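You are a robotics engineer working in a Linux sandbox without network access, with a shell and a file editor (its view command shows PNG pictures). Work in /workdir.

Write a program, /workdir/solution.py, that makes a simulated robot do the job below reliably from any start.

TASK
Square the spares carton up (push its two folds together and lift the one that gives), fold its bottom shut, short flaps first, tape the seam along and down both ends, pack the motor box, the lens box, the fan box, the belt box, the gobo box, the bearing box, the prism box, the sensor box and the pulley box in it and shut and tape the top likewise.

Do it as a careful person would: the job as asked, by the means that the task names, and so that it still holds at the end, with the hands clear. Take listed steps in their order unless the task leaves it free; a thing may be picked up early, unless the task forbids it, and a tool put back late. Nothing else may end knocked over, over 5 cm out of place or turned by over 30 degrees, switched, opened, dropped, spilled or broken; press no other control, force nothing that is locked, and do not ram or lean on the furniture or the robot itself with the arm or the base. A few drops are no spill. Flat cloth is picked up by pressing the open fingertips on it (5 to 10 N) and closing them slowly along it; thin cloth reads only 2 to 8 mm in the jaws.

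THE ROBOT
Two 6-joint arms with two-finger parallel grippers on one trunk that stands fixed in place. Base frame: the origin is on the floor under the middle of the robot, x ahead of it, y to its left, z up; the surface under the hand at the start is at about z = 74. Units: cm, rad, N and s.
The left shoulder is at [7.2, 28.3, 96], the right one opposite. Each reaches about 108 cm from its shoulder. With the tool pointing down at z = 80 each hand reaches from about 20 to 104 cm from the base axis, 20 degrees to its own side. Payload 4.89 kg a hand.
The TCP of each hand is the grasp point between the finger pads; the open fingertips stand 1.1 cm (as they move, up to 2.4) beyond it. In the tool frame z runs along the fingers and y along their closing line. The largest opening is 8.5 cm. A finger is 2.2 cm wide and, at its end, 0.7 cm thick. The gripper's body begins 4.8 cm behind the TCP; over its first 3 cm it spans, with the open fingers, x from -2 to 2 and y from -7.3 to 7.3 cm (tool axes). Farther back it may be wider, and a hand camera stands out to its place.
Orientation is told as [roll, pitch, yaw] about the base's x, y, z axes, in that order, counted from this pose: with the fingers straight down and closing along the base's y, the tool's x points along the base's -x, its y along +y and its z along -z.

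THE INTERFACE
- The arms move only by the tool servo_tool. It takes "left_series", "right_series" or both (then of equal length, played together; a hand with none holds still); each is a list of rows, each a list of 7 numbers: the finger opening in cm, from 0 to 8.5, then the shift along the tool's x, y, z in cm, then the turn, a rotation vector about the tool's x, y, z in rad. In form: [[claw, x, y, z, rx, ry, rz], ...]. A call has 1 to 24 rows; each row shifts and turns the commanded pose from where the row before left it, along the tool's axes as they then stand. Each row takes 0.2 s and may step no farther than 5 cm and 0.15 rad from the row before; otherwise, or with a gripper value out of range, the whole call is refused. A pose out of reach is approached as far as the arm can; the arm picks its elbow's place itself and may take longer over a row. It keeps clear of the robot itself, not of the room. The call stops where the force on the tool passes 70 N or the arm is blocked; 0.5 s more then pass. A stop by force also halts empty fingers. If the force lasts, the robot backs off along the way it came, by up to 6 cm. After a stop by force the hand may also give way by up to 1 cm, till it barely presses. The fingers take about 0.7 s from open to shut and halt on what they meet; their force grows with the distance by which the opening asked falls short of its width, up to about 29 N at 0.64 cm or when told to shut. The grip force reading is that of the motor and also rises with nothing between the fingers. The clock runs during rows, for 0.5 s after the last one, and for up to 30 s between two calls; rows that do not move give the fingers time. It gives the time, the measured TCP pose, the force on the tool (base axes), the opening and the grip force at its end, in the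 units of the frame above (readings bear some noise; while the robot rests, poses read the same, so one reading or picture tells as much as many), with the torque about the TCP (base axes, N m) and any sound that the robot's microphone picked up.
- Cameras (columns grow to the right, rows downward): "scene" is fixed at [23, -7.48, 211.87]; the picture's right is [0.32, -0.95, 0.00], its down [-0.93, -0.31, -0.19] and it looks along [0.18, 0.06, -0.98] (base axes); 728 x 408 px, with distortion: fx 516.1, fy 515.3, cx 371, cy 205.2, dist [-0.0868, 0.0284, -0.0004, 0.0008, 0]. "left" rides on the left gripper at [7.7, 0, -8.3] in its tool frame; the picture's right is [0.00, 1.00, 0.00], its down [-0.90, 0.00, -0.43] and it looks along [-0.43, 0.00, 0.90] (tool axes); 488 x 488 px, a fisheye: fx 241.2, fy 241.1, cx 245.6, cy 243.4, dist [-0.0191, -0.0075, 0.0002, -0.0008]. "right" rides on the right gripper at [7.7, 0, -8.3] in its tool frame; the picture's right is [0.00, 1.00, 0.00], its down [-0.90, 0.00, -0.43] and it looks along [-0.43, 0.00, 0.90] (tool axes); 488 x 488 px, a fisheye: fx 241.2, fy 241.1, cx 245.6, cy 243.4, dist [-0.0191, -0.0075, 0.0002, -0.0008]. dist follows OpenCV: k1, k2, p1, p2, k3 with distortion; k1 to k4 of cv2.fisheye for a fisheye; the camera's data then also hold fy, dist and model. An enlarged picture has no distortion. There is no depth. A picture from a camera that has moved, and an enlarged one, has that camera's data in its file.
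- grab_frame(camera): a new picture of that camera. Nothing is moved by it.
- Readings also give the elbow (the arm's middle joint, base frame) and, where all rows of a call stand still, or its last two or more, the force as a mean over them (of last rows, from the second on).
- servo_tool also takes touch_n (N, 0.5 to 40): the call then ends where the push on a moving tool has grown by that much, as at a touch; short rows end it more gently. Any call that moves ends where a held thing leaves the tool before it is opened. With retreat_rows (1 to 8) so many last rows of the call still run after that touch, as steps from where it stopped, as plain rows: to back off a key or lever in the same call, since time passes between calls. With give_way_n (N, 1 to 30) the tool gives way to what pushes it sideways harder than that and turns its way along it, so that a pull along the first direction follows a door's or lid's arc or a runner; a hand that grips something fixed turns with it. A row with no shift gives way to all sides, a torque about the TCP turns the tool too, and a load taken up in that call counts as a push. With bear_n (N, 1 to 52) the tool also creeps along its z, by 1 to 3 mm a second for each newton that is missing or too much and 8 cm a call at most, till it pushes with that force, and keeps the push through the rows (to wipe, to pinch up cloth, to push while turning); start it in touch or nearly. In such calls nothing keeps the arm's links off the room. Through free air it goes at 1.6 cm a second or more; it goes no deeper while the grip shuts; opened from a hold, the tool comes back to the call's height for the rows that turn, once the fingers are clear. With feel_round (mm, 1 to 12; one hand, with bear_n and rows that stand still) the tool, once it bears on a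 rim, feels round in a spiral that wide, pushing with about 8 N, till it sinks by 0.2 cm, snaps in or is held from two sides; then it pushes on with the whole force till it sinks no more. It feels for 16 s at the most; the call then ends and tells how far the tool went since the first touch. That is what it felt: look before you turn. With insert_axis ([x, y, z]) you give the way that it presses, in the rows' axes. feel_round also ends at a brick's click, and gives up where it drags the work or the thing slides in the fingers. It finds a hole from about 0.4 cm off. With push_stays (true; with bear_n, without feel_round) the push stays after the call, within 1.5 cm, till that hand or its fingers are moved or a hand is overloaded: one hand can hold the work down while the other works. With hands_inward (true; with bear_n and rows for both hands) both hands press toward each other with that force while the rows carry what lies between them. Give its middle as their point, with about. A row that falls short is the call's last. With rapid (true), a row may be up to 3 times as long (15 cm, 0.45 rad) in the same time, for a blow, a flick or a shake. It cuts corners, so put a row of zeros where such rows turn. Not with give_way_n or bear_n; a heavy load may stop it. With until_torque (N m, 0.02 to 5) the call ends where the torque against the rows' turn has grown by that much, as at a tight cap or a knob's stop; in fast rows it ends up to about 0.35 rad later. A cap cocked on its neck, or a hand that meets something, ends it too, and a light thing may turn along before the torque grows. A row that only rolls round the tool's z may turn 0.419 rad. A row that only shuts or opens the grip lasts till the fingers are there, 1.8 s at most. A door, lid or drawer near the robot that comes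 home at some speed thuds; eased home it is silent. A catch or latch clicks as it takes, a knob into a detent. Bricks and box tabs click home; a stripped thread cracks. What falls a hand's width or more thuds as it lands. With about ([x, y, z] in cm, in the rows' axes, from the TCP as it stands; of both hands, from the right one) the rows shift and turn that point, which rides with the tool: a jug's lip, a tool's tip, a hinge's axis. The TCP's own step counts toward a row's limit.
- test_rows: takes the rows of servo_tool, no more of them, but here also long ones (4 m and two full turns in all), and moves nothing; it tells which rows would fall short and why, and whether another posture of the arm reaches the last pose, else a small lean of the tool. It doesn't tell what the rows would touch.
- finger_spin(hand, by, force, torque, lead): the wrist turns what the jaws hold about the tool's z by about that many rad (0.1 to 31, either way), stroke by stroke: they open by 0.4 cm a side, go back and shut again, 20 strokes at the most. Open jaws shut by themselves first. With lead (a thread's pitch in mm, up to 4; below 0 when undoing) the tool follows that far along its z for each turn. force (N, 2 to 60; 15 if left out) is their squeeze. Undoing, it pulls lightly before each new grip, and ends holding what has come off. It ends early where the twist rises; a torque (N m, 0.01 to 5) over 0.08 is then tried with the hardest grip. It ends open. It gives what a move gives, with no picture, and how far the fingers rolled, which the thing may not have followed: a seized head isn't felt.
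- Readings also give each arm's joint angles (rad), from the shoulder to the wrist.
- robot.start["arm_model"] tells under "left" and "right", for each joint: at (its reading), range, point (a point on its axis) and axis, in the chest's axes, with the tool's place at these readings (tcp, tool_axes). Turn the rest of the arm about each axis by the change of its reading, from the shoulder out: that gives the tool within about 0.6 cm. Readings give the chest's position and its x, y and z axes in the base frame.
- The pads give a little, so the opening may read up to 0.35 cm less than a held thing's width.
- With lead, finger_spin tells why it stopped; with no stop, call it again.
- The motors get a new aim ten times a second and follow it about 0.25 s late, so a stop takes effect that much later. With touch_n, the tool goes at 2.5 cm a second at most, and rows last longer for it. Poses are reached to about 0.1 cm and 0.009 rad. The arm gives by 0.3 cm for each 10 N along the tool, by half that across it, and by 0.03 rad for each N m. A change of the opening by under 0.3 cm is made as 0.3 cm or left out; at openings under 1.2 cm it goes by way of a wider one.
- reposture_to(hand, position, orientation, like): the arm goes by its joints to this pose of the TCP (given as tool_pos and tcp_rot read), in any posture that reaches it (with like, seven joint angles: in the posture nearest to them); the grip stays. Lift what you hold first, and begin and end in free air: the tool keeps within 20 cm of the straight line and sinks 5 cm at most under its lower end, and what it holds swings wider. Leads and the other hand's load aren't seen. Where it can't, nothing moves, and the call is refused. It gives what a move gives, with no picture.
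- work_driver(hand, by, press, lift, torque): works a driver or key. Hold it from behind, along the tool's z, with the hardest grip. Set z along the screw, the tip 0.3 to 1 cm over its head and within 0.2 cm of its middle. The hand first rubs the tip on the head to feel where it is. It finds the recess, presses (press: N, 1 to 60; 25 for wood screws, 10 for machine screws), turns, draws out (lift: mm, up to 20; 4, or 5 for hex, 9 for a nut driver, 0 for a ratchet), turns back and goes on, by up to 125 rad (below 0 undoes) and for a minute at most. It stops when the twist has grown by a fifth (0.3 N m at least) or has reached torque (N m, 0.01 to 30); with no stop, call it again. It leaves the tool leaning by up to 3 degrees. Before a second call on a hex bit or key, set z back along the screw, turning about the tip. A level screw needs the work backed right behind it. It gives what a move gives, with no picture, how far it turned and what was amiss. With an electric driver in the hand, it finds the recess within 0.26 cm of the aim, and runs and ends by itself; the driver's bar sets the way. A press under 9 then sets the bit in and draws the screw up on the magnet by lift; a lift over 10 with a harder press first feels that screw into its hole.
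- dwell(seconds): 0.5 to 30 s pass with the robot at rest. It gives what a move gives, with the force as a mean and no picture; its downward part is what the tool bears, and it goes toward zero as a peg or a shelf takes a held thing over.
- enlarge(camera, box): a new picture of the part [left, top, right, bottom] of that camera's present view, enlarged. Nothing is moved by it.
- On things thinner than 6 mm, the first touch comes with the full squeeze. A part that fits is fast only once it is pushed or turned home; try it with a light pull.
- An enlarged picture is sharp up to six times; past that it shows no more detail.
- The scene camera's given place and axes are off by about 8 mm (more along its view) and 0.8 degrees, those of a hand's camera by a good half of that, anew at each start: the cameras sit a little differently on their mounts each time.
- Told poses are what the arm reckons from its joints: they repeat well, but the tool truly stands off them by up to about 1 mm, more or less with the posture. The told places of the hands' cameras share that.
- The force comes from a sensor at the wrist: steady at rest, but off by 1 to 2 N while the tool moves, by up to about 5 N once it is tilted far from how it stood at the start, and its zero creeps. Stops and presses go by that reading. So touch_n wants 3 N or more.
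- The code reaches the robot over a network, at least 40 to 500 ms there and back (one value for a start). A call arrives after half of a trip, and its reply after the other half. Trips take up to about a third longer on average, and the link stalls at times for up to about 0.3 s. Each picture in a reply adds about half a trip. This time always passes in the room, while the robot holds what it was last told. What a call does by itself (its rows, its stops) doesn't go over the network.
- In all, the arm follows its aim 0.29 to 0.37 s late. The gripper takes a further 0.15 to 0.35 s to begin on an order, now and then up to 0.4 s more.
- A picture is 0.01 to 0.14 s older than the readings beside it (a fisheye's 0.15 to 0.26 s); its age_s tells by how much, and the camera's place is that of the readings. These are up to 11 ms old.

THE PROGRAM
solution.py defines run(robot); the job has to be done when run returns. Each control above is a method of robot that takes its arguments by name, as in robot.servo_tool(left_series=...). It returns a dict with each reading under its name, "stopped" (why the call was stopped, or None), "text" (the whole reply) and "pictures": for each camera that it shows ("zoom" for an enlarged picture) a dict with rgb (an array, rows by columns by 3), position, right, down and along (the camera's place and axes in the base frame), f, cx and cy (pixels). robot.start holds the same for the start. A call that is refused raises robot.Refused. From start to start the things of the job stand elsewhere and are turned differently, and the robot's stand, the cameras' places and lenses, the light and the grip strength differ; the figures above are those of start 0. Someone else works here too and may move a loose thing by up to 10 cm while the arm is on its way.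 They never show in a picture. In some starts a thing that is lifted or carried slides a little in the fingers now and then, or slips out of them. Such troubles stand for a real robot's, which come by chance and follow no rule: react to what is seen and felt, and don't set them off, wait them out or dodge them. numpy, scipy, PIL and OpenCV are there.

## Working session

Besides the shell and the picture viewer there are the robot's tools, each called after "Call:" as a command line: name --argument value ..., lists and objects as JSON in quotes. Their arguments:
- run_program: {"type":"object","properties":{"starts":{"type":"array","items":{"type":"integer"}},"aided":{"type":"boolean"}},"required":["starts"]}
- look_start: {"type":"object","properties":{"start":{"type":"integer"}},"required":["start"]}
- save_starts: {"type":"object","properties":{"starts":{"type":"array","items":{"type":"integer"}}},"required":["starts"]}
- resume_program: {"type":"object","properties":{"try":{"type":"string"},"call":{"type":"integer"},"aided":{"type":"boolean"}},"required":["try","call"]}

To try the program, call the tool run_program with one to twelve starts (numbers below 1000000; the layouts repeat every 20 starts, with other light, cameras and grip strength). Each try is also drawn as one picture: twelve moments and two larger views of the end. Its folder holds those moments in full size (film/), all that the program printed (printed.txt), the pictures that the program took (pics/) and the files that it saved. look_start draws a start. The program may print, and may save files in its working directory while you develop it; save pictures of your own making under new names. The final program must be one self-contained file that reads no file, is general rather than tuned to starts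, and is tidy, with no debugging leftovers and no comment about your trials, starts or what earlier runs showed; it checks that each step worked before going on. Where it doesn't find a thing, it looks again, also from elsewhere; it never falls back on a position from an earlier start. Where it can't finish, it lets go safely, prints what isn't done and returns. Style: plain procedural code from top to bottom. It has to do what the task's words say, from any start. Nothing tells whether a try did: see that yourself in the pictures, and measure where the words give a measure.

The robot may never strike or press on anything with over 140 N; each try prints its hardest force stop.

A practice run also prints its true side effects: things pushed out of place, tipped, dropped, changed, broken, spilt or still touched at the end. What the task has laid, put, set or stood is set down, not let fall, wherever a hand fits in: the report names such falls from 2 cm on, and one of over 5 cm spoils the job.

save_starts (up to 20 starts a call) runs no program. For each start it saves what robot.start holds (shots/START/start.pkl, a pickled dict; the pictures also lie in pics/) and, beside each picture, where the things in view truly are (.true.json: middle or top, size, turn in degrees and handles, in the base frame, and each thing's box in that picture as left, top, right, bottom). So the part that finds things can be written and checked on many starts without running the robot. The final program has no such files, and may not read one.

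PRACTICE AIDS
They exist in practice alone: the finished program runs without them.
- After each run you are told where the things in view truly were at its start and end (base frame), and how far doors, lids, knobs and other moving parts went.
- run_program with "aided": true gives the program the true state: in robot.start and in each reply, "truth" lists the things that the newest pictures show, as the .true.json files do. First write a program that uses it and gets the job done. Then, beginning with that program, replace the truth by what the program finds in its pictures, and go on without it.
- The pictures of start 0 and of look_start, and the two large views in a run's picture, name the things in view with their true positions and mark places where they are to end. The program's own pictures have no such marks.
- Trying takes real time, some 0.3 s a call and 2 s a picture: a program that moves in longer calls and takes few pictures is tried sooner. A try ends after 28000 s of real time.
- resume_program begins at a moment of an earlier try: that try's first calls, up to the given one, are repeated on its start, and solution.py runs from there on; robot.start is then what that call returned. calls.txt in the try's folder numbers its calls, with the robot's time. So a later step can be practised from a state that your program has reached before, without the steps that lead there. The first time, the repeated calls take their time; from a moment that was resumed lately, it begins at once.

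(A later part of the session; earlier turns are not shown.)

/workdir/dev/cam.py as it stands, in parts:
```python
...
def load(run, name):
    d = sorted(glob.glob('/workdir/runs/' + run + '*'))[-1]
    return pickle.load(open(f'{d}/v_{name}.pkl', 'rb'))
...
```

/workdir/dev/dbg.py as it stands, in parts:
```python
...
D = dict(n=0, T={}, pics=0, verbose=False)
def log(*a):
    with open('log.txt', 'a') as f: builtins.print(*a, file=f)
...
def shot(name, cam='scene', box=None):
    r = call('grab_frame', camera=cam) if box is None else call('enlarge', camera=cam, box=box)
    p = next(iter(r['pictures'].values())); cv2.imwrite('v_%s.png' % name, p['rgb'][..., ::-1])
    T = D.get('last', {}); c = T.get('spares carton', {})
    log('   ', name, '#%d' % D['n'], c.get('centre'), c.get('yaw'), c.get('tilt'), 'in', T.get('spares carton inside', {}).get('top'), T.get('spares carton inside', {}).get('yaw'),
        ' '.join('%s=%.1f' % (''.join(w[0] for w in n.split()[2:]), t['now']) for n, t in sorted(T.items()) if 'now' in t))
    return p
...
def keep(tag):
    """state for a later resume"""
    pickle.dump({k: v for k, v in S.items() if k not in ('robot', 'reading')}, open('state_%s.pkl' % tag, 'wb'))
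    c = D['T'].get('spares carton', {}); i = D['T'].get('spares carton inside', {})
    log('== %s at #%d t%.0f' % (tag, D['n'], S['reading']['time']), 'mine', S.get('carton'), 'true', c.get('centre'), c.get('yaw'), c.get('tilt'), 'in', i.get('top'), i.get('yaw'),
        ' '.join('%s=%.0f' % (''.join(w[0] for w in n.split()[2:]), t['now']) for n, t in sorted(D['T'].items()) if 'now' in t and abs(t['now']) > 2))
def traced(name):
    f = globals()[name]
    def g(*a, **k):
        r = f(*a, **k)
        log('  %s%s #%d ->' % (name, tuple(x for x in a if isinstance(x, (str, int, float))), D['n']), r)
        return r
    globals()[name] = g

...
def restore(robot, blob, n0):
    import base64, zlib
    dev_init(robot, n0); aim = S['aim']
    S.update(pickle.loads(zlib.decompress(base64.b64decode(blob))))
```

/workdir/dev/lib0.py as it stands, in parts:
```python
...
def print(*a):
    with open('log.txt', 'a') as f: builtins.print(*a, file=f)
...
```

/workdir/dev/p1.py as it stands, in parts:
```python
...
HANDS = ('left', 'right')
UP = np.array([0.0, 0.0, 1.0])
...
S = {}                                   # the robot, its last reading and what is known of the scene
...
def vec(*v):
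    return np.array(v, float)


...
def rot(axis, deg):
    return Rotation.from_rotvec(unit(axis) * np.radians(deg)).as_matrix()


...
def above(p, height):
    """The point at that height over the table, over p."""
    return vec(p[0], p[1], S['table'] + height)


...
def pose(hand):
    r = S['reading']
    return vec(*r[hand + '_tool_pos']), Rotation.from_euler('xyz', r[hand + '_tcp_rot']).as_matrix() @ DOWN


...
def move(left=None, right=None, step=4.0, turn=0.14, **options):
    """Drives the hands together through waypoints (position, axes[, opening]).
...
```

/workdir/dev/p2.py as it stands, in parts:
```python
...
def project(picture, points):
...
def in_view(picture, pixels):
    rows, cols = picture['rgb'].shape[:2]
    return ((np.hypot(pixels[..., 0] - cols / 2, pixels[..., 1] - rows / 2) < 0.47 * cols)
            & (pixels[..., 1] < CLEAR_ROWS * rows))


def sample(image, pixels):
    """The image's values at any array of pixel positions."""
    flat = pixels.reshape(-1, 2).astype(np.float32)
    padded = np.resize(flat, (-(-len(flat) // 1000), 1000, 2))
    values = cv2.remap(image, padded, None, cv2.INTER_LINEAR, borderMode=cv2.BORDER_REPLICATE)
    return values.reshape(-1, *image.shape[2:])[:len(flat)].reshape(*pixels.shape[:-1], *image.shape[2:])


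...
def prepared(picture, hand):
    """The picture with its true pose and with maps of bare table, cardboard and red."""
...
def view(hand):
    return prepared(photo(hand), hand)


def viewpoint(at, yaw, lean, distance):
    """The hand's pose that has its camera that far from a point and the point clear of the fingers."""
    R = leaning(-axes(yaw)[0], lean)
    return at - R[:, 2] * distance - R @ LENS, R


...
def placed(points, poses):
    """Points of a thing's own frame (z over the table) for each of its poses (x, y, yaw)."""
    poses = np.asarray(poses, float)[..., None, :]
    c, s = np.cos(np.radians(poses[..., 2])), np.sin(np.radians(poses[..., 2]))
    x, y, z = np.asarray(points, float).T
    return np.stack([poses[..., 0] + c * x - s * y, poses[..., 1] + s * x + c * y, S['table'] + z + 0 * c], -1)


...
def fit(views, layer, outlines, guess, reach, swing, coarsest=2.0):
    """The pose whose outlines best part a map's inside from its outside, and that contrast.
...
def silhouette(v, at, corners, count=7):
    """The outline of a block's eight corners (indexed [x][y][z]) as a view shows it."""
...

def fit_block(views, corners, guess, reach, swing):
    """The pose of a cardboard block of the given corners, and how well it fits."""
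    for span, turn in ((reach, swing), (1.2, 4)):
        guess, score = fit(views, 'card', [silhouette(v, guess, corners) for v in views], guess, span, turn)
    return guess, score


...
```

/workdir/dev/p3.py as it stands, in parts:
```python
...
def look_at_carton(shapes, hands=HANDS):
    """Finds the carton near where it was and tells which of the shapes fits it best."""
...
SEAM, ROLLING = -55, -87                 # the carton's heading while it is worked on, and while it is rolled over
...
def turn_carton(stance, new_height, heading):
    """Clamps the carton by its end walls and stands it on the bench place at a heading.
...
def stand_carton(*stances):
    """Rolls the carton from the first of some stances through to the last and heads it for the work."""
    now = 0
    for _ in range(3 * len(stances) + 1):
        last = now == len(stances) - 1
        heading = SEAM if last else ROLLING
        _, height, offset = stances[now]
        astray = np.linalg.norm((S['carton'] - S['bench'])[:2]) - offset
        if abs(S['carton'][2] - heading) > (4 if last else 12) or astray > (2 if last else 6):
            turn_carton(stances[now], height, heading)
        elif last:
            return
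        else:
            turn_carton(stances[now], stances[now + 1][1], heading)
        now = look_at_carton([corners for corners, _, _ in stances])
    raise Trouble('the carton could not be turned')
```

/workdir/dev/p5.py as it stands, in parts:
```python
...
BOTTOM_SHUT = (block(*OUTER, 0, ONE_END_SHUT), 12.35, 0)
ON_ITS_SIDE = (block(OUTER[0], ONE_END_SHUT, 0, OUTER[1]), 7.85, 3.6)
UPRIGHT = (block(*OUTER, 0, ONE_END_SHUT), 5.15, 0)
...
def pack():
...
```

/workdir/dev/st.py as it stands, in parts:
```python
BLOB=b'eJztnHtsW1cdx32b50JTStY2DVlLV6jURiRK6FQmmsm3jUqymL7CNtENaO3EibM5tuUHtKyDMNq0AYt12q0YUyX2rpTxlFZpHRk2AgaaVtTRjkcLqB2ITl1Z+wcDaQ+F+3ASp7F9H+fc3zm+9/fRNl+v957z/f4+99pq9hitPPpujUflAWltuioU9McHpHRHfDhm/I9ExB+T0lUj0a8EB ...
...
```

View /workdir/runs/057_start1/film.png

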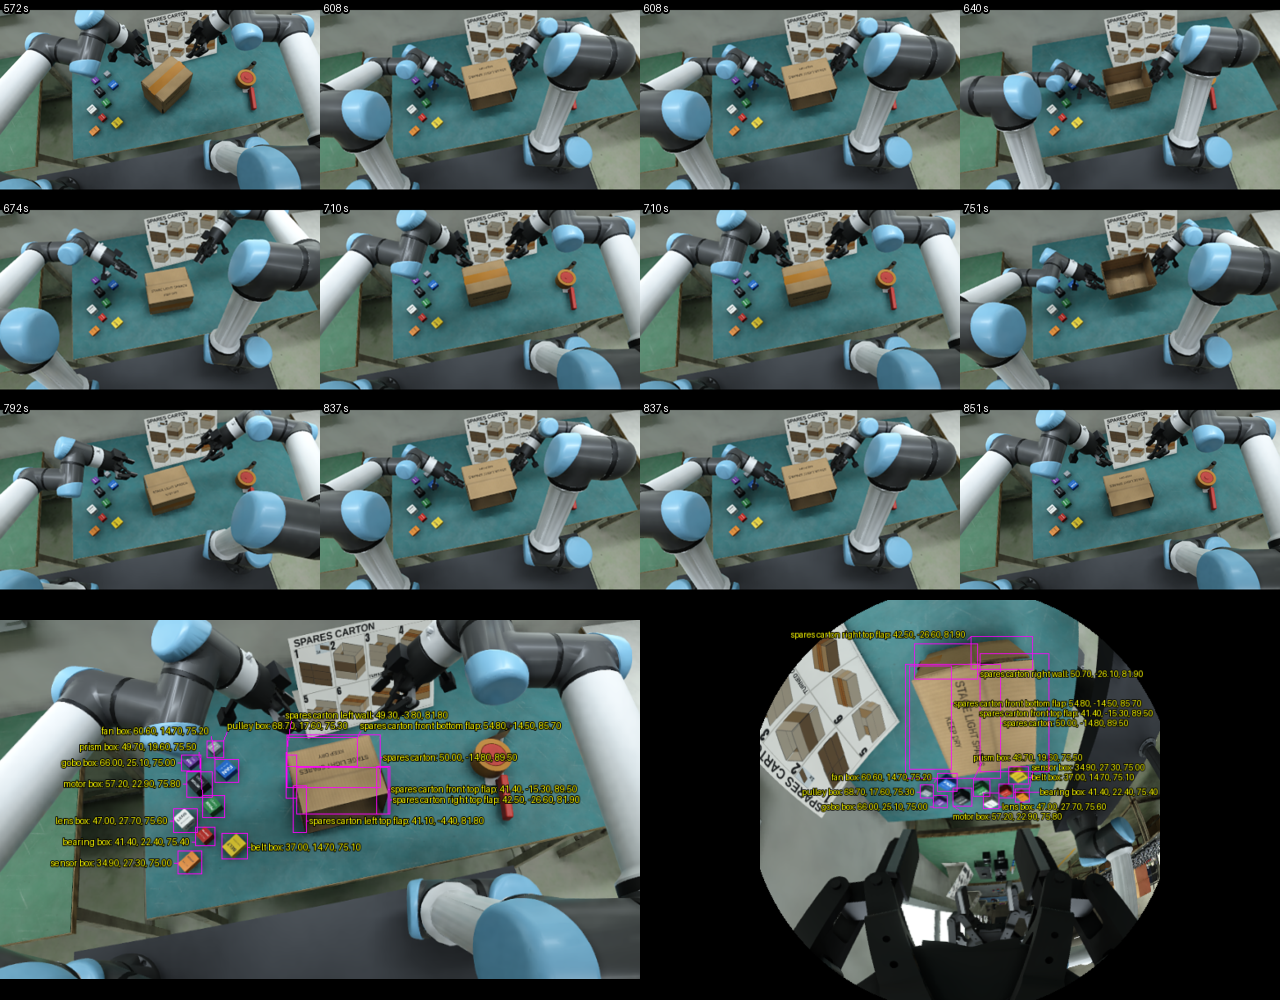

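```bash
cd /workdir/dev && python3 - <<'E'
s=open('p3.py').read()
s=s.replace('''            turn_carton(stances[now], height, heading)
        elif last:
            return
        else:
            turn_carton(stances[now], stances[now + 1][1], heading)
        now = look_at_carton([corners for corners, _, _ in stances])
''','''            turn_carton(stances[now], height, heading)
            look_at_carton([stances[now][0]])
        elif last:
            return
        else:
            turn_carton(stances[now], stances[now + 1][1], heading)
            now += look_at_carton([stances[now][0], stances[now + 1][0]])
''')
open('p3.py','w').write(s)
E
cat > t2.py <<'E'
def run(robot):
    restore(robot,BLOB,387); D['verbose']=False
    S['aim']={h:pose(h) for h in HANDS}; S['opening']={h:6 for h in HANDS}
    for n in ('fit_block','look_at_gun','close_in','pick','lower','search_boxes'): traced(n)
    try:
        S['carton']=vec(50.11,-15.46,-86.43)
        stand_carton(UPRIGHT); keep('upright')
        pack(); keep('packed')
        move(left=viewpoint(above(S['carton'],9),SEAM,0,28)); view('left')
        shot('in','scene')
    except Exception: log(traceback.format_exc())
E
./mk.sh p1.py p2.py p3.py p4.py p5.py dbg.py st.py t2.py
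```

```text
(no output)
```

Call:
resume_program --try "057_start1" --call 387 --aided true

```text
start 1: the program ran to its end; ended at 3040 s after 1890 calls; force stops 0; side effects: none; picture: runs/058_start1/film.png
truly, at the start (base frame, cm): spares carton middle [33.5, -19.1, 74.2], turned -72.0 degrees; motor box middle [63.7, 5.4, 75.8], turned 55.0 degrees; spares carton inside top [29.5, -20.4, 81.8], turned -72.0 degrees; lens box middle [42.8, 3.0, 75.6], turned -18.0 degrees; fan box middle [60.6, 13.6, 75.2], turned 136.0 degrees; belt box middle [36.9, 10.7, 75.1], turned 36.0 degrees; gobo box middle [57.6, -7.7, 75.0], turned -5.0 degrees; bearing box middle [49.2, 9.8, 75.4], turned -174.0 degrees; prism box middle [49.7, 19.6, 75.5], turned 31.0 degrees; sensor box middle [52.4, -19.4, 75.0], turned 177.0 degrees; pulley box middle [47.1, -4.0, 75.3], turned -54.0 degrees; spares carton back top flap middle [46.4, -30.7, 75.1], turned to 0.0 degrees (shut 90.0, open 0.0); spares carton back wall middle [38.2, -33.4, 75.1], turned to 178.0 degrees (shut 90.0, open 0.0); spares carton back bottom flap middle [30.0, -36.1, 75.1], turned to 0.0 degrees (shut 90.0, open 0.0); red tape gun middle [44.4, -62.5, 76.9], turned -15.0 degrees; spares carton front top flap middle [41.7, -16.4, 74.2], turned to 0.0 degrees (shut 90.0, open 0.0)
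truly, at the end (base frame, cm): spares carton middle [56.2, -10.7, 79.0], turned -56.0 degrees; motor box middle [47.2, -10.6, 76.5], turned 34.0 degrees; spares carton inside top [49.8, -14.9, 74.8], turned -56.0 degrees; lens box middle [49.8, -14.6, 75.9], turned -59.0 degrees; fan box middle [52.6, -19.3, 75.9], turned 121.0 degrees; belt box middle [53.3, -19.8, 78.2], turned 33.0 degrees; gobo box middle [46.9, -10.8, 79.3], turned 35.0 degrees; bearing box middle [50.0, -15.2, 78.9], turned -145.0 degrees; prism box middle [53.1, -19.5, 80.8], turned 34.0 degrees; sensor box middle [47.1, -10.5, 81.3], turned -146.0 degrees; pulley box middle [50.2, -15.2, 81.6], turned -55.0 degrees; spares carton right top flap middle [56.1, -24.4, 87.2], turned to -0.0 degrees (shut 90.0, open 0.0); spares carton front top flap middle [56.2, -10.7, 87.6], turned to 0.3 degrees (shut 90.0, open 0.0); spares carton back top flap middle [43.7, -19.4, 87.6], turned to 1.0 degrees (shut 90.0, open 0.0); spares carton right wall middle [56.1, -24.4, 79.0], turned to 88.6 degrees (shut 90.0, open 0.0); spares carton left top flap middle [43.7, -5.8, 87.2], turned to 0.0 degrees (shut 90.0, open 0.0)
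truly, parts that move: spares carton back top flap turns from 90 (shut) to 0 (open) degrees: 0 at the start, 0 to 1.1 on the way, 1 at the end; spares carton back wall turns from 90 (shut) to 0 (open) degrees: 178 at the start, 91.4 to 178 on the way, 91.4 at the end; spares carton back bottom flap turns from 90 (shut) to 0 (open) degrees: 0 at the start, 0 to 90.3 on the way, 90 at the end; spares carton front top flap turns from 90 (shut) to 0 (open) degrees: 0 at the start, 0 to 0.3 on the way, 0.3 at the end; spares carton left bottom flap turns from 90 (shut) to 0 (open) degrees: 90 at the start, 89.7 to 90 on the way, 89.7 at the end; spares carton front bottom flap turns from 90 (shut) to 0 (open) degrees: 90.3 at the start, 90 to 90.3 on the way, 90 at the end; spares carton right bottom flap turns from 90 (shut) to 0 (open) degrees: 90 at the start, 89.7 to 90 on the way, 89.7 at the end; spares carton left wall turns from 90 (shut) to 0 (open) degrees: 88.6 at the start, 88.6 to 88.6 on the way, 88.6 at the end
```

```bash
cd /workdir/dev; wc -l ../runs/058*/log.txt; head -30 ../runs/058*/log.txt | cut -c1-200; grep -v "fit_block\|watch" ../runs/058*/log.txt | cut -c1-220 | head -80; du -sh ../runs/058*; df -h /workdir | tail -1
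```

```text
573 ../runs/058_start1/log.txt
  close_in(10.9, 14) #391 -> 10.723223023597033
  fit_block(12, 30) #401 -> (array([ 50.19, -15.44, -56.3 ]), 0.8091796693347749)
== upright at #401 t673 mine [ 50.19 -15.44 -56.3 ] true [56.2, -10.7, 79.0] -56.0 90 in [49.8, -14.9, 74.8] -56.0 lbf=90 lw=89 rbf=90 rw=89
  fit_block(12, 30) #404 -> (array([ 49.88, -15.01, -58.63]), 0.7959943498883929)
   watch [ 49.88 -15.01 -58.63] 0.7959943498883929
  fit_block(12, 30) #411 -> (array([ 49.92, -14.93, -55.83]), 0.9011670975458055)
  fit_block(12, 30) #414 -> (array([ 49.86, -14.99, -58.43]), 0.8085705893380302)
   watch [ 49.86 -14.99 -58.43] 0.8085705893380302
  fit_block(12, 30) #421 -> (array([ 49.92, -14.86, -56.09]), 0.8971984499976748)
  fit_block(12, 30) #424 -> (array([ 49.92, -14.93, -57.91]), 0.8104849315824962)
   watch [ 49.92 -14.93 -57.91] 0.8104849315824962
  fit_block(12, 30) #431 -> (array([ 49.88, -14.86, -55.62]), 0.8976943606422061)
  fit_block(12, 30) #434 -> (array([ 49.88, -14.99, -58.48]), 0.7965586526053292)
   watch [ 49.88 -14.99 -58.48] 0.7965586526053292
  fit_block(12, 30) #441 -> (array([ 49.88, -14.86, -55.88]), 0.9039105006626674)
  fit_block(12, 30) #444 -> (array([ 49.94, -14.93, -57.96]), 0.8103893824986049)
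   watch [ 49.94 -14.93 -57.96] 0.8103893824986049
  fit_block(12, 30) #451 -> (array([ 49.94, -14.93, -55.88]), 0.8976974487304688)
  fit_block(12, 30) #454 -> (array([ 49.94, -14.99, -57.96]), 0.7885048275902158)
   watch [ 49.94 -14.99 -57.96] 0.7885048275902158
  fit_block(12, 30) #461 -> (array([ 49.92, -14.86, -55.83]), 0.8958932785760789)
  fit_block(12, 30) #464 -> (array([ 49.92, -14.99, -58.22]), 0.7929512205578032)
   watch [ 49.92 -14.99 -58.22] 0.7929512205578032
  fit_block(12, 30) #471 -> (array([ 49.92, -14.86, -55.83]), 0.897453853062221)
  fit_block(12, 30) #474 -> (array([ 49.86, -15.  , -58.48]), 0.8072129204159691)
   watch [ 49.86 -15.   -58.48] 0.8072129204159691
  fit_block(12, 30) #481 -> (array([ 49.88, -14.86, -56.09]), 0.9065429142543248)
  fit_block(12, 30) #484 -> (array([ 49.94, -14.98, -58.11]), 0.7956774575369698)
   watch [ 49.94 -14.98 -58.11] 0.7956774575369698
  fit_block(12, 30) #491 -> (array([ 49.94, -14.88, -55.88]), 0.8954157148088727)
  close_in(10.9, 14) #391 -> 10.723223023597033
== upright at #401 t673 mine [ 50.19 -15.44 -56.3 ] true [56.2, -10.7, 79.0] -56.0 90 in [49.8, -14.9, 74.8] -56.0 lbf=90 lw=89 rbf=90 rw=89
#866 SHORT t1242 L [ 48.4  -6.  114.1] [ 0.3 -2.  -0.4] 6.05 R [ 56.9 -25.1 112.9] [-1.2  0.6  1. ] 5.92   the right hand fell short {'right': array([ 56.7, -24.6, 113.1])} [-0.133, 0.236, 0.0, 1.342, 1.114, 1.143, -2.37
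  search_boxes() #983 -> {'motor': (array([57.08, 22.92, 33.38]), (4.6, 4.6, 3.6)), 'lens': (array([46.83, 27.54, 35.69]), (4.2, 4.2, 3.2)), 'fan': (array([60.58, 14.71, 35.75]), (4.5, 4.5, 2.4)), 'belt': (array([36.96, 
  pick('motor', -26) #990 -> (np.float64(-56.619391333091244), 4.6)
#1030 SHORT t1444 L [ 47.5 -11.3  96.9] [-0.7  0.8 -1.7] 4.59 R [ 53.9 -24.7 113. ] [-0.9  0.2  1.3] 5.92   the right hand fell short {'right': array([ 45.6, -25.6, 113.1])} [-0.175, 0.066, 0.0, 1.562, 1.279, 1.056, -2.1
#1040 SHORT t1454 L [ 47.4 -11.3  97. ] [-0.9  1.4 -1.4] 4.59 R [ 54.1 -24.6 113.1] [-1.4 -0.4  1.5] 5.92   the right hand fell short {'right': array([ 45.4, -25.8, 113.1])} [-0.162, 0.093, 0.0, 1.524, 1.243, 1.073, -2.2
#1050 SHORT t1465 L [ 47.5 -11.3  96.9] [-1.   0.8 -1.2] 4.59 R [ 54.2 -24.6 113. ] [-0.7  1.2  1.2] 5.92   the right hand fell short {'right': array([ 45.4, -25.8, 113.1])} [-0.161, 0.093, 0.0, 1.525, 1.251, 1.077, -2.2
#1060 SHORT t1477 L [ 47.5 -11.3  96.9] [-0.6  1.  -1.2] 4.59 R [ 53.4 -24.6 113.1] [-0.3  1.4  1.2] 5.92   the right hand fell short {'right': array([ 45.4, -25.7, 113.1])} [-0.178, 0.054, 0.0, 1.571, 1.274, 1.049, -2.1
#1070 SHORT t1489 L [ 47.5 -11.3  96.9] [-0.6  1.1 -1.4] 4.59 R [ 53.7 -24.7 113.1] [-1.   0.4  1.5] 5.92   the right hand fell short {'right': array([ 45.5, -25.7, 113.1])} [-0.171, 0.061, 0.0, 1.562, 1.279, 1.063, -2.2
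#1200 SHORT t1644 L [ 47.5 -11.3  96.9] [-0.2  0.8 -1.3] 4.59 R [ 53.9 -24.7 113.1] [-0.2  0.7  1.9] 5.92   the right hand fell short {'right': array([ 45.6, -25.6, 113.1])} [-0.173, 0.066, 0.0, 1.559, 1.276, 1.056, -2.1
  lower(np.float64(-56.08985106425314), -26, 4.6, 0.9) #1269 -> 0.8042152346848326
   level motor 0 0.8042152346848326 4.59
== motor at #1272 t1739 mine [ 49.97 -14.84 -56.09] true [56.2, -10.7, 79.0] -56.0 90 in [49.8, -14.9, 74.8] -56.0 bbf=90 bw=91 fbf=90 lbf=90 lw=89 rbf=90 rw=89
  pick('lens', -7) #1279 -> (np.float64(-54.48484901017332), 4.2)
  lower(np.float64(-58.580939211117304), -7, 4.2, 0.35) #1678 -> 0.293354379771543
   level lens 1 0.293354379771543 4.11
== lens at #1681 t2239 mine [ 49.66 -14.44 -58.58] true [56.2, -10.7, 79.0] -56.0 90 in [49.8, -14.9, 74.8] -56.0 bbf=90 bw=91 fbf=90 lbf=90 lw=89 rbf=90 rw=89
  pick('fan', 10) #1688 -> (np.float64(-54.90267431593588), 4.5)
  lower(np.float64(-58.580939211117304), 10, 4.5, 0.9) #1697 -> 0.8709845028341903
   level fan 2 0.8709845028341903 4.49
== fan at #1700 t2274 mine [ 49.66 -14.44 -58.58] true [56.2, -10.7, 79.0] -56.0 90 in [49.8, -14.9, 74.8] -56.0 bbf=90 bw=91 fbf=90 lbf=90 lw=89 rbf=90 rw=89
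  pick('belt', 10) #1707 -> (np.float64(-55.75815059309525), 4.0)
  lower(np.float64(-56.193646403705706), 10, 4.0, 0.9) #1726 -> 3.2048138244456084
   level belt 2 3.2048138244456084 3.88
== belt at #1729 t2322 mine [ 49.97 -14.88 -56.19] true [56.2, -10.7, 79.0] -56.0 90 in [49.8, -14.9, 74.8] -56.0 bbf=90 bw=91 fbf=90 lbf=90 lw=89 rbf=90 rw=89
  pick('gobo', -26) #1736 -> (np.float64(-54.209963940592615), 3.8)
  lower(np.float64(-55.155693009178925), -26, 3.8, 0.9) #1765 -> 4.416359949128932
   level gobo 0 4.416359949128932 3.81
== gobo at #1768 t2381 mine [ 49.77 -14.88 -55.16] true [56.2, -10.7, 79.0] -56.0 90 in [49.8, -14.9, 74.8] -56.0 bbf=90 bw=91 fbf=90 lbf=90 lw=89 rbf=90 rw=89
  pick('bearing', -7) #1775 -> (np.float64(-55.160742887142305), 3.4)
  lower(np.float64(-55.155693009178925), -7, 3.4, 0.35) #1784 -> 3.5639506876402436
   level bearing 1 3.5639506876402436 3.4
== bearing at #1787 t2414 mine [ 49.77 -14.88 -55.16] true [56.2, -10.7, 79.0] -56.0 90 in [49.8, -14.9, 74.8] -56.0 bbf=90 bw=91 fbf=90 lbf=90 lw=89 rbf=90 rw=89
  pick('prism', 10) #1794 -> (np.float64(-58.19304859881697), 4.0)
  lower(np.float64(-55.77846504589499), 10, 4.0, 0.9) #1823 -> 5.424813824445621
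   level prism 2 5.424813824445621 4.01
== prism at #1826 t2473 mine [ 49.96 -14.86 -55.78] true [56.2, -10.7, 79.0] -56.0 90 in [49.8, -14.9, 74.8] -56.0 bbf=90 bw=91 fbf=90 lbf=90 lw=89 rbf=90 rw=89
  pick('sensor', -26) #1833 -> (np.float64(-54.67420895451312), 3.2)
  lower(np.float64(-55.77846504589499), -26, 3.2, 0.9) #1841 -> 6.475914217045485
   level sensor 0 6.475914217045485 3.13
== sensor at #1844 t2505 mine [ 49.96 -14.86 -55.78] true [56.2, -10.7, 79.0] -56.0 90 in [49.8, -14.9, 74.8] -56.0 bbf=90 bw=91 fbf=90 lbf=90 lw=89 rbf=90 rw=89
  pick('pulley', -7) #1851 -> (np.float64(-54.35427860212246), 3.2)
  lower(np.float64(-55.51897669726327), -7, 3.2, 0.35) #2270 -> 6.349062495365615
   level pulley 1 6.349062495365615 3.2
== pulley at #2273 t3037 mine [ 49.86 -14.84 -55.52] true [56.2, -10.7, 79.0] -56.0 90 in [49.8, -14.9, 74.8] -56.0 bbf=90 bw=91 fbf=90 lbf=90 lw=89 rbf=90 rw=89
== packed at #2273 t3037 mine [ 49.86 -14.84 -55.52] true [56.2, -10.7, 79.0] -56.0 90 in [49.8, -14.9, 74.8] -56.0 bbf=90 bw=91 fbf=90 lbf=90 lw=89 rbf=90 rw=89
    in #2277 [56.2, -10.7, 79.0] -56.0 90 in [49.8, -14.9, 74.8] -56.0 btf=1.0 ftf=0.3 ltf=0.0 rtf=-0.0 rw=88.6
555M	../runs/058_start1
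/dev/vda        252G  3.1G   79G   4% /
```

View /workdir/runs/058_start1/film.png

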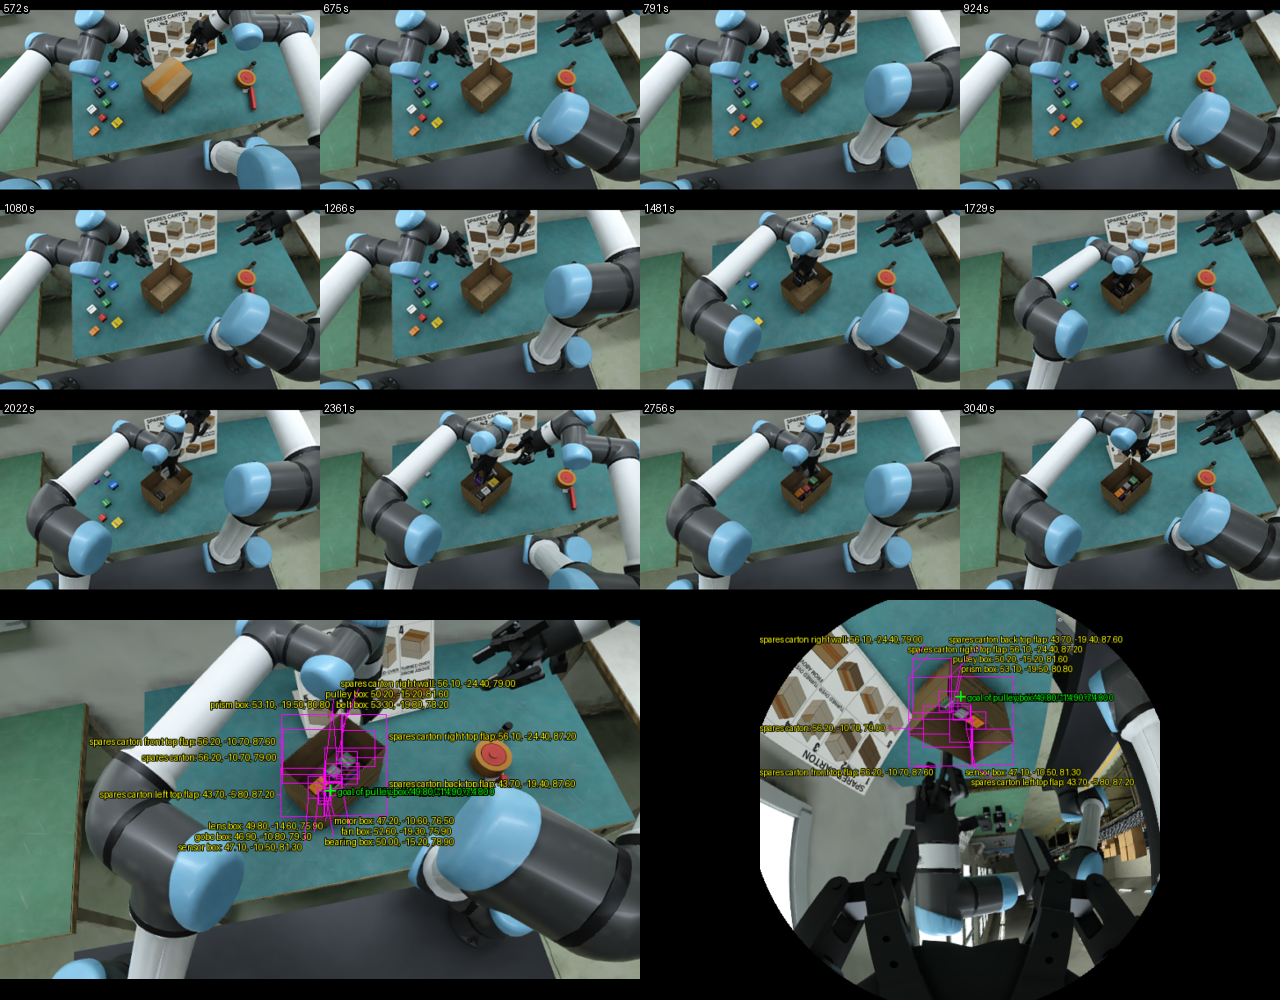

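```bash
cd /workdir/dev && cat > ofl.py <<'E'
import pickle,glob,numpy as np,sys,base64,zlib,builtins
for f in ('p1.py','p2.py','p3.py','p4.py','p5.py'): exec(open('/workdir/dev/'+f).read())
np.set_printoptions(precision=2,suppress=True,linewidth=170)
log=print
def use(run,tag):
    global DIR
    DIR=sorted(glob.glob('/workdir/runs/'+run+'*'))[-1]; S.update(pickle.load(open(DIR+'/state_%s.pkl'%tag,'rb')))
def V(n):
    p=pickle.load(open(DIR+'/q%03d.pkl'%n,'rb')); return prepared(p,p['cam'])
def draw(v,outlines,layer=None,sc=2,crop=(60,0,430,300)):
    im=v['rgb'][...,::-1].copy() if layer is None else cv2.cvtColor((v[layer]*255).astype(np.uint8),cv2.COLOR_GRAY2BGR)
    im=cv2.resize(im,None,fx=sc,fy=sc,interpolation=cv2.INTER_CUBIC)
    for pts,col in outlines:
        for x,y in project(v,pts): cv2.circle(im,(int((x+.5)*sc),int((y+.5)*sc)),2,col,-1)
    l,t,r,b=[c*sc for c in crop]; return im[t:b,l:r]
E
cat > /tmp/a.py <<'E'
exec(open('/workdir/dev/ofl.py').read())
use('058','upright'); print(S['boxes']); print(S['mount'],S['table'])
vs=[V(400),V(401),V(404)]; T=vec(49.8,-14.9,-56); ims=[]
for v in vs:
    at,sc=fit_block([v],UPRIGHT[0],S['carton'],12,30); print(at,sc)
    ims.append(np.vstack([draw(v,[(placed(silhouette(v,T,UPRIGHT[0])[0],T),(0,0,255))],l,2,(110,40,380,290)) for l in (None,'card')]))
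cv2.imwrite('/tmp/m.png',np.hstack(ims))
E
python3 /tmp/a.py; sed -n '/#96[0-9]/,/#990/p' ../runs/058*/log.txt | cut -c1-200 | tail; grep -n "^9[67][0-9]" ../runs/058*/calls.txt | cut -c1-100 | tail -15
```

```text
{'motor': (array([ 63.75,   5.29, -34.18]), (4.6, 4.6, 3.6)), 'lens': (array([ 42.79,   2.79, -17.41]), (4.2, 4.2, 3.2)), 'fan': (array([60.54, 13.5 , 47.12]), (4.5, 4.5, 2.4)), 'belt': (array([36.83, 10.46, 37.02]), (4.0, 5.2, 2.2)), 'gobo': (array([57.75, -7.71, -5.77]), (3.8, 3.8, 2.0)), 'bearing': (array([49.17,  9.58,  6.45]), (3.4, 3.4, 2.8)), 'prism': (array([49.63, 19.46, 31.99]), (4.0, 4.0, 3.0)), 'sensor': (array([ 52.38, -19.46,  -3.36]), (3.2, 5.0, 2.0)), 'pulley': (array([47.13, -4.21, 35.42]), (3.2, 3.2, 2.6))}
{'left': array([-0.3 , -0.11, -1.27, -0.44,  0.18, -0.41]), 'right': array([-0.27,  0.09,  0.88,  0.3 , -0.08,  0.17])} 74.0
[ 49.88 -14.94 -56.3 ] 0.9153015500023252
[ 49.94 -15.12 -56.82] 0.8806682768322173
[ 49.88 -15.01 -58.63] 0.7959943498883929
  fit_block(12, 30) #961 -> (array([ 49.94, -14.87, -55.83]), 0.8995789119175502)
  fit_block(12, 30) #964 -> (array([ 49.99, -14.89, -57.02]), 0.8063810439336867)
   watch [ 49.99 -14.89 -57.02] 0.8063810439336867
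  search_boxes() #983 -> {'motor': (array([57.08, 22.92, 33.38]), (4.6, 4.6, 3.6)), 'lens': (array([46.83, 27.54, 35.69]), (4.2, 4.2, 3.2)), 'fan': (array([60.58, 14.71, 35.75]), (4.5, 4.5, 2.4)), 'be
  pick('motor', -26) #990 -> (np.float64(-56.619391333091244), 4.6)
965:965 1358.7 s servo_tool
966:966 1359.8 s dwell
967:967 1360.0 s grab_frame
968:968 1362.5 s servo_tool
969:969 1363.6 s dwell
970:970 1363.8 s grab_frame
971:971 1365.2 s servo_tool
972:972 1366.8 s servo_tool
973:973 1368.0 s dwell
974:974 1368.1 s grab_frame
975:975 1371.2 s servo_tool
976:976 1372.3 s dwell
977:977 1372.5 s grab_frame
978:978 1375.3 s servo_tool
979:979 1376.5 s dwell
```

View /tmp/m.png

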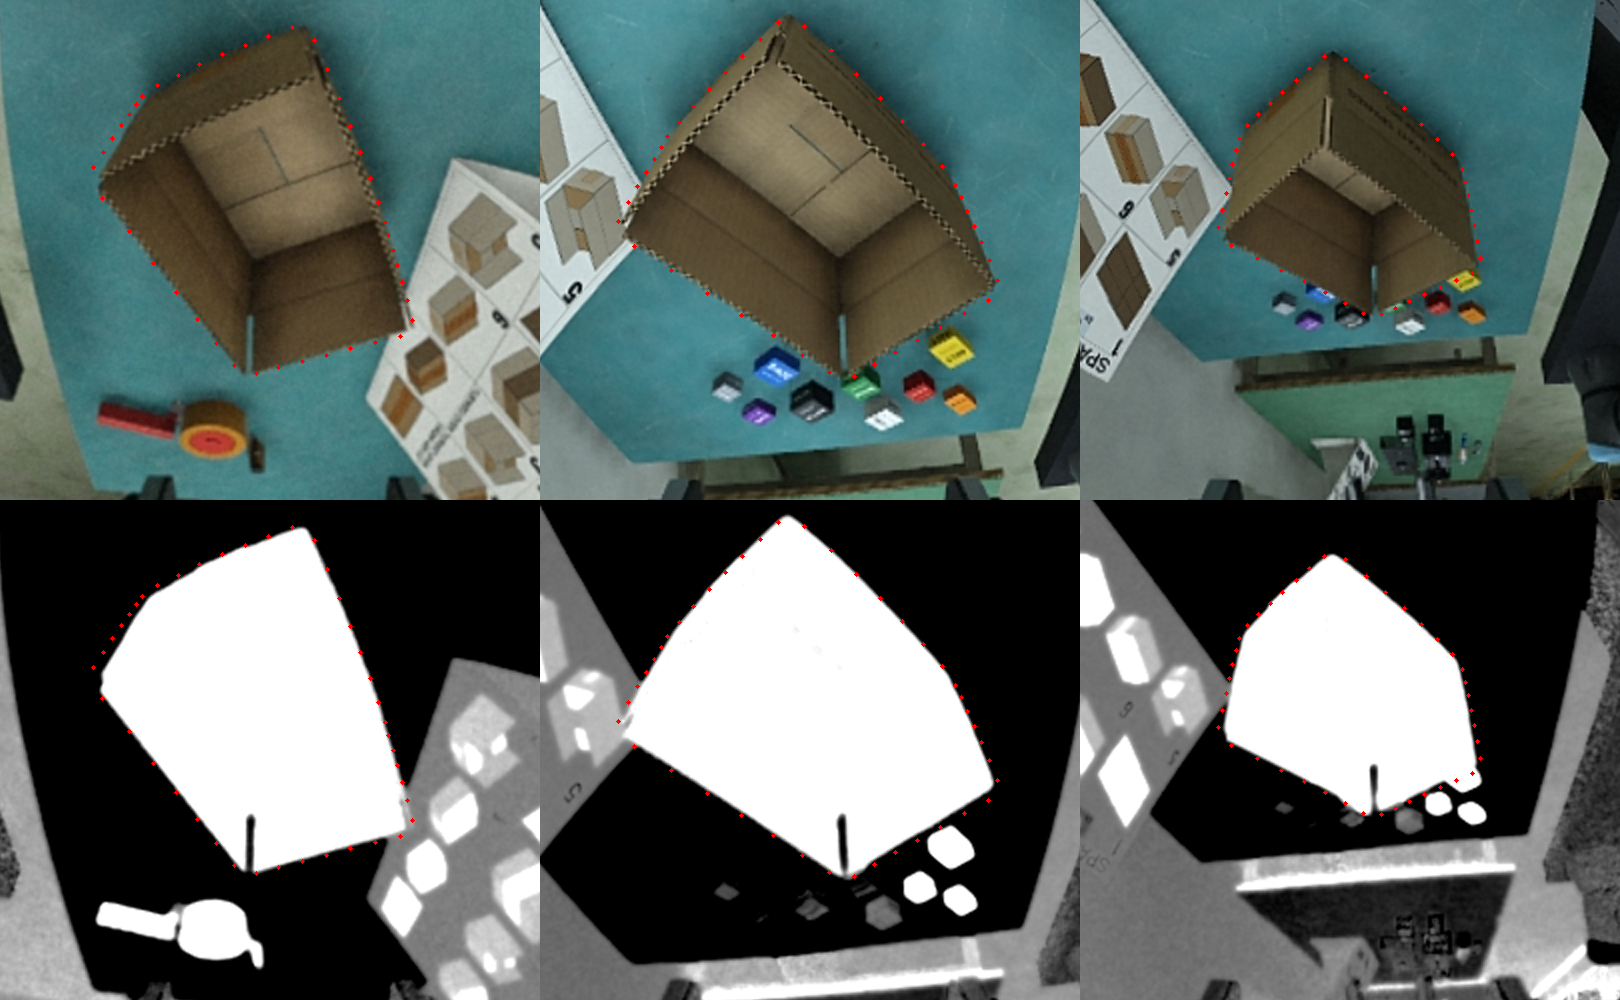

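```bash
cd /workdir/dev && python3 - <<'E'
s=open('p2.py').read()
s=s.replace('''def fit_block(views, corners, guess, reach, swing):
    """The pose of a cardboard block of the given corners, and how well it fits."""
    for span, turn in ((reach, swing), (1.2, 4)):
        guess, score = fit(views, 'card', [silhouette(v, guess, corners) for v in views], guess, span, turn)
    return guess, score
''','''def centred(views, corners, at):
    """A cardboard block's pose, corrected so that its outline misses evenly all round."""
    rows = []
    for v in views:
        points, normals = silhouette(v, at, corners, 12)
        pixels = project(v, placed(points + np.linspace(-1.2, 1.2, 25)[:, None, None] * normals, at[None]).reshape(25, -1, 3))
        values = sample(v['card'], pixels)
        sharp = in_view(v, pixels).all(0) & (values[0] > 0.8) & (values[-1] < 0.2)
        rows.append(np.column_stack([normals[:, :2], np.radians(np.cross(points, normals)[:, 2]), np.ones(len(points)),
                                     (values.mean(0) - 0.5) * 2.5])[sharp])
    rows = np.concatenate(rows)
    x, y, turn, _ = least_squares(lambda e: np.r_[rows[:, :4] @ e - rows[:, 4], 0.1 * e], np.zeros(4), loss='soft_l1', f_scale=0.2).x
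    return at + rot(UP, at[2]) @ vec(x, y, turn)


def fit_block(views, corners, guess, reach, swing):
    """The pose of a cardboard block of the given corners, and how well it fits."""
    for span, turn in ((reach, swing), (1.2, 4)):
        guess, score = fit(views, 'card', [silhouette(v, guess, corners) for v in views], guess, span, turn)
    return centred(views, corners, centred(views, corners, guess)), score
''')
s=s.replace("placed(points + np.linspace(-1.2, 1.2, 25)[:, None, None] * normals, at[None]).reshape(25, -1, 3))","placed((points + np.linspace(-1.2, 1.2, 25)[:, None, None] * normals).reshape(-1, 3), at)).reshape(25, -1, 2)")
open('p2.py','w').write(s)
E
grep -n "pixels = project(v, placed((points" p2.py
cat > /tmp/a.py <<'E'
exec(open('/workdir/dev/ofl.py').read())
use('058','upright')
for ns in ((400,401),(400,),(401,),(404,),(408,411)):
    try: print(ns,fit_block([V(n) for n in ns],UPRIGHT[0],S['carton'],12,30))
    except Exception as e: print(ns,e)
DIR=glob.glob('/workdir/runs/057*')[0]
for n,st in ((359,BOTTOM_SHUT),(373,ON_ITS_SIDE),(387,UPRIGHT),(405,ON_ITS_SIDE),(421,BOTTOM_SHUT),(450,UPRIGHT),(482,BOTTOM_SHUT)):
    vs=[V(n-1),V(n)]; T=vs[1]['truth']; t=T.get('spares carton inside') or {}
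    print(n,fit_block(vs,st[0],vec(50,-15,-87),12,30),t.get('top'),t.get('yaw'),T['spares carton']['centre'],T['spares carton']['yaw'])
E
python3 /tmp/a.py; ls ../runs/058*/q40* ../runs/058*/q41*
```

```text
214:        pixels = project(v, placed((points + np.linspace(-1.2, 1.2, 25)[:, None, None] * normals).reshape(-1, 3), at)).reshape(25, -1, 2)
(400, 401) (array([ 49.95, -15.06, -55.37]), 0.8091796693347749)
(400,) (array([ 49.98, -15.  , -55.45]), 0.9153015500023252)
(401,) (array([ 49.89, -15.12, -55.66]), 0.8806682768322173)
(404,) (array([ 49.85, -15.04, -56.18]), 0.7959943498883929)
(408, 411) (array([ 49.86, -15.11, -56.02]), 0.9011670975458055)
359 (array([ 50.04, -14.99, -85.78]), 0.9237654549734933) [50.1, -14.8, 90.6] -86.0 [42.4, -15.3, 86.4] -86.0
373 (array([ 46.38, -15.31, -85.94]), 0.9591080801827567) None None [50.1, -14.8, 89.5] -86.0
387 (array([ 49.89, -15.02, -87.31]), 0.8214654468354725) [49.9, -14.9, 74.8] -87.0 [57.6, -14.5, 79.0] -87.0
405 (array([ 47.05, -15.07, -89.82]), 0.9347666785830543) [39.2, -14.9, 81.8] -90.0 [43.4, -14.9, 74.2] -90.0
421 (array([ 51.19, -15.01, -86.05]), 0.8401300339471727) [51.3, -14.8, 90.6] -86.0 [43.7, -15.3, 86.4] -86.0
450 (array([ 49.87, -14.98, -87.11]), 0.8887290954589844) [49.9, -14.9, 74.8] -87.0 [57.6, -14.5, 79.0] -87.0
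482 (array([ 50.86, -14.94, -87.51]), 0.8268516177222842) [51.0, -14.8, 90.6] -88.0 [43.3, -15.0, 86.4] -88.0
../runs/058_start1/q400.pkl
../runs/058_start1/q401.pkl
../runs/058_start1/q404.pkl
../runs/058_start1/q408.pkl
../runs/058_start1/q411.pkl
../runs/058_start1/q414.pkl
../runs/058_start1/q418.pkl
```

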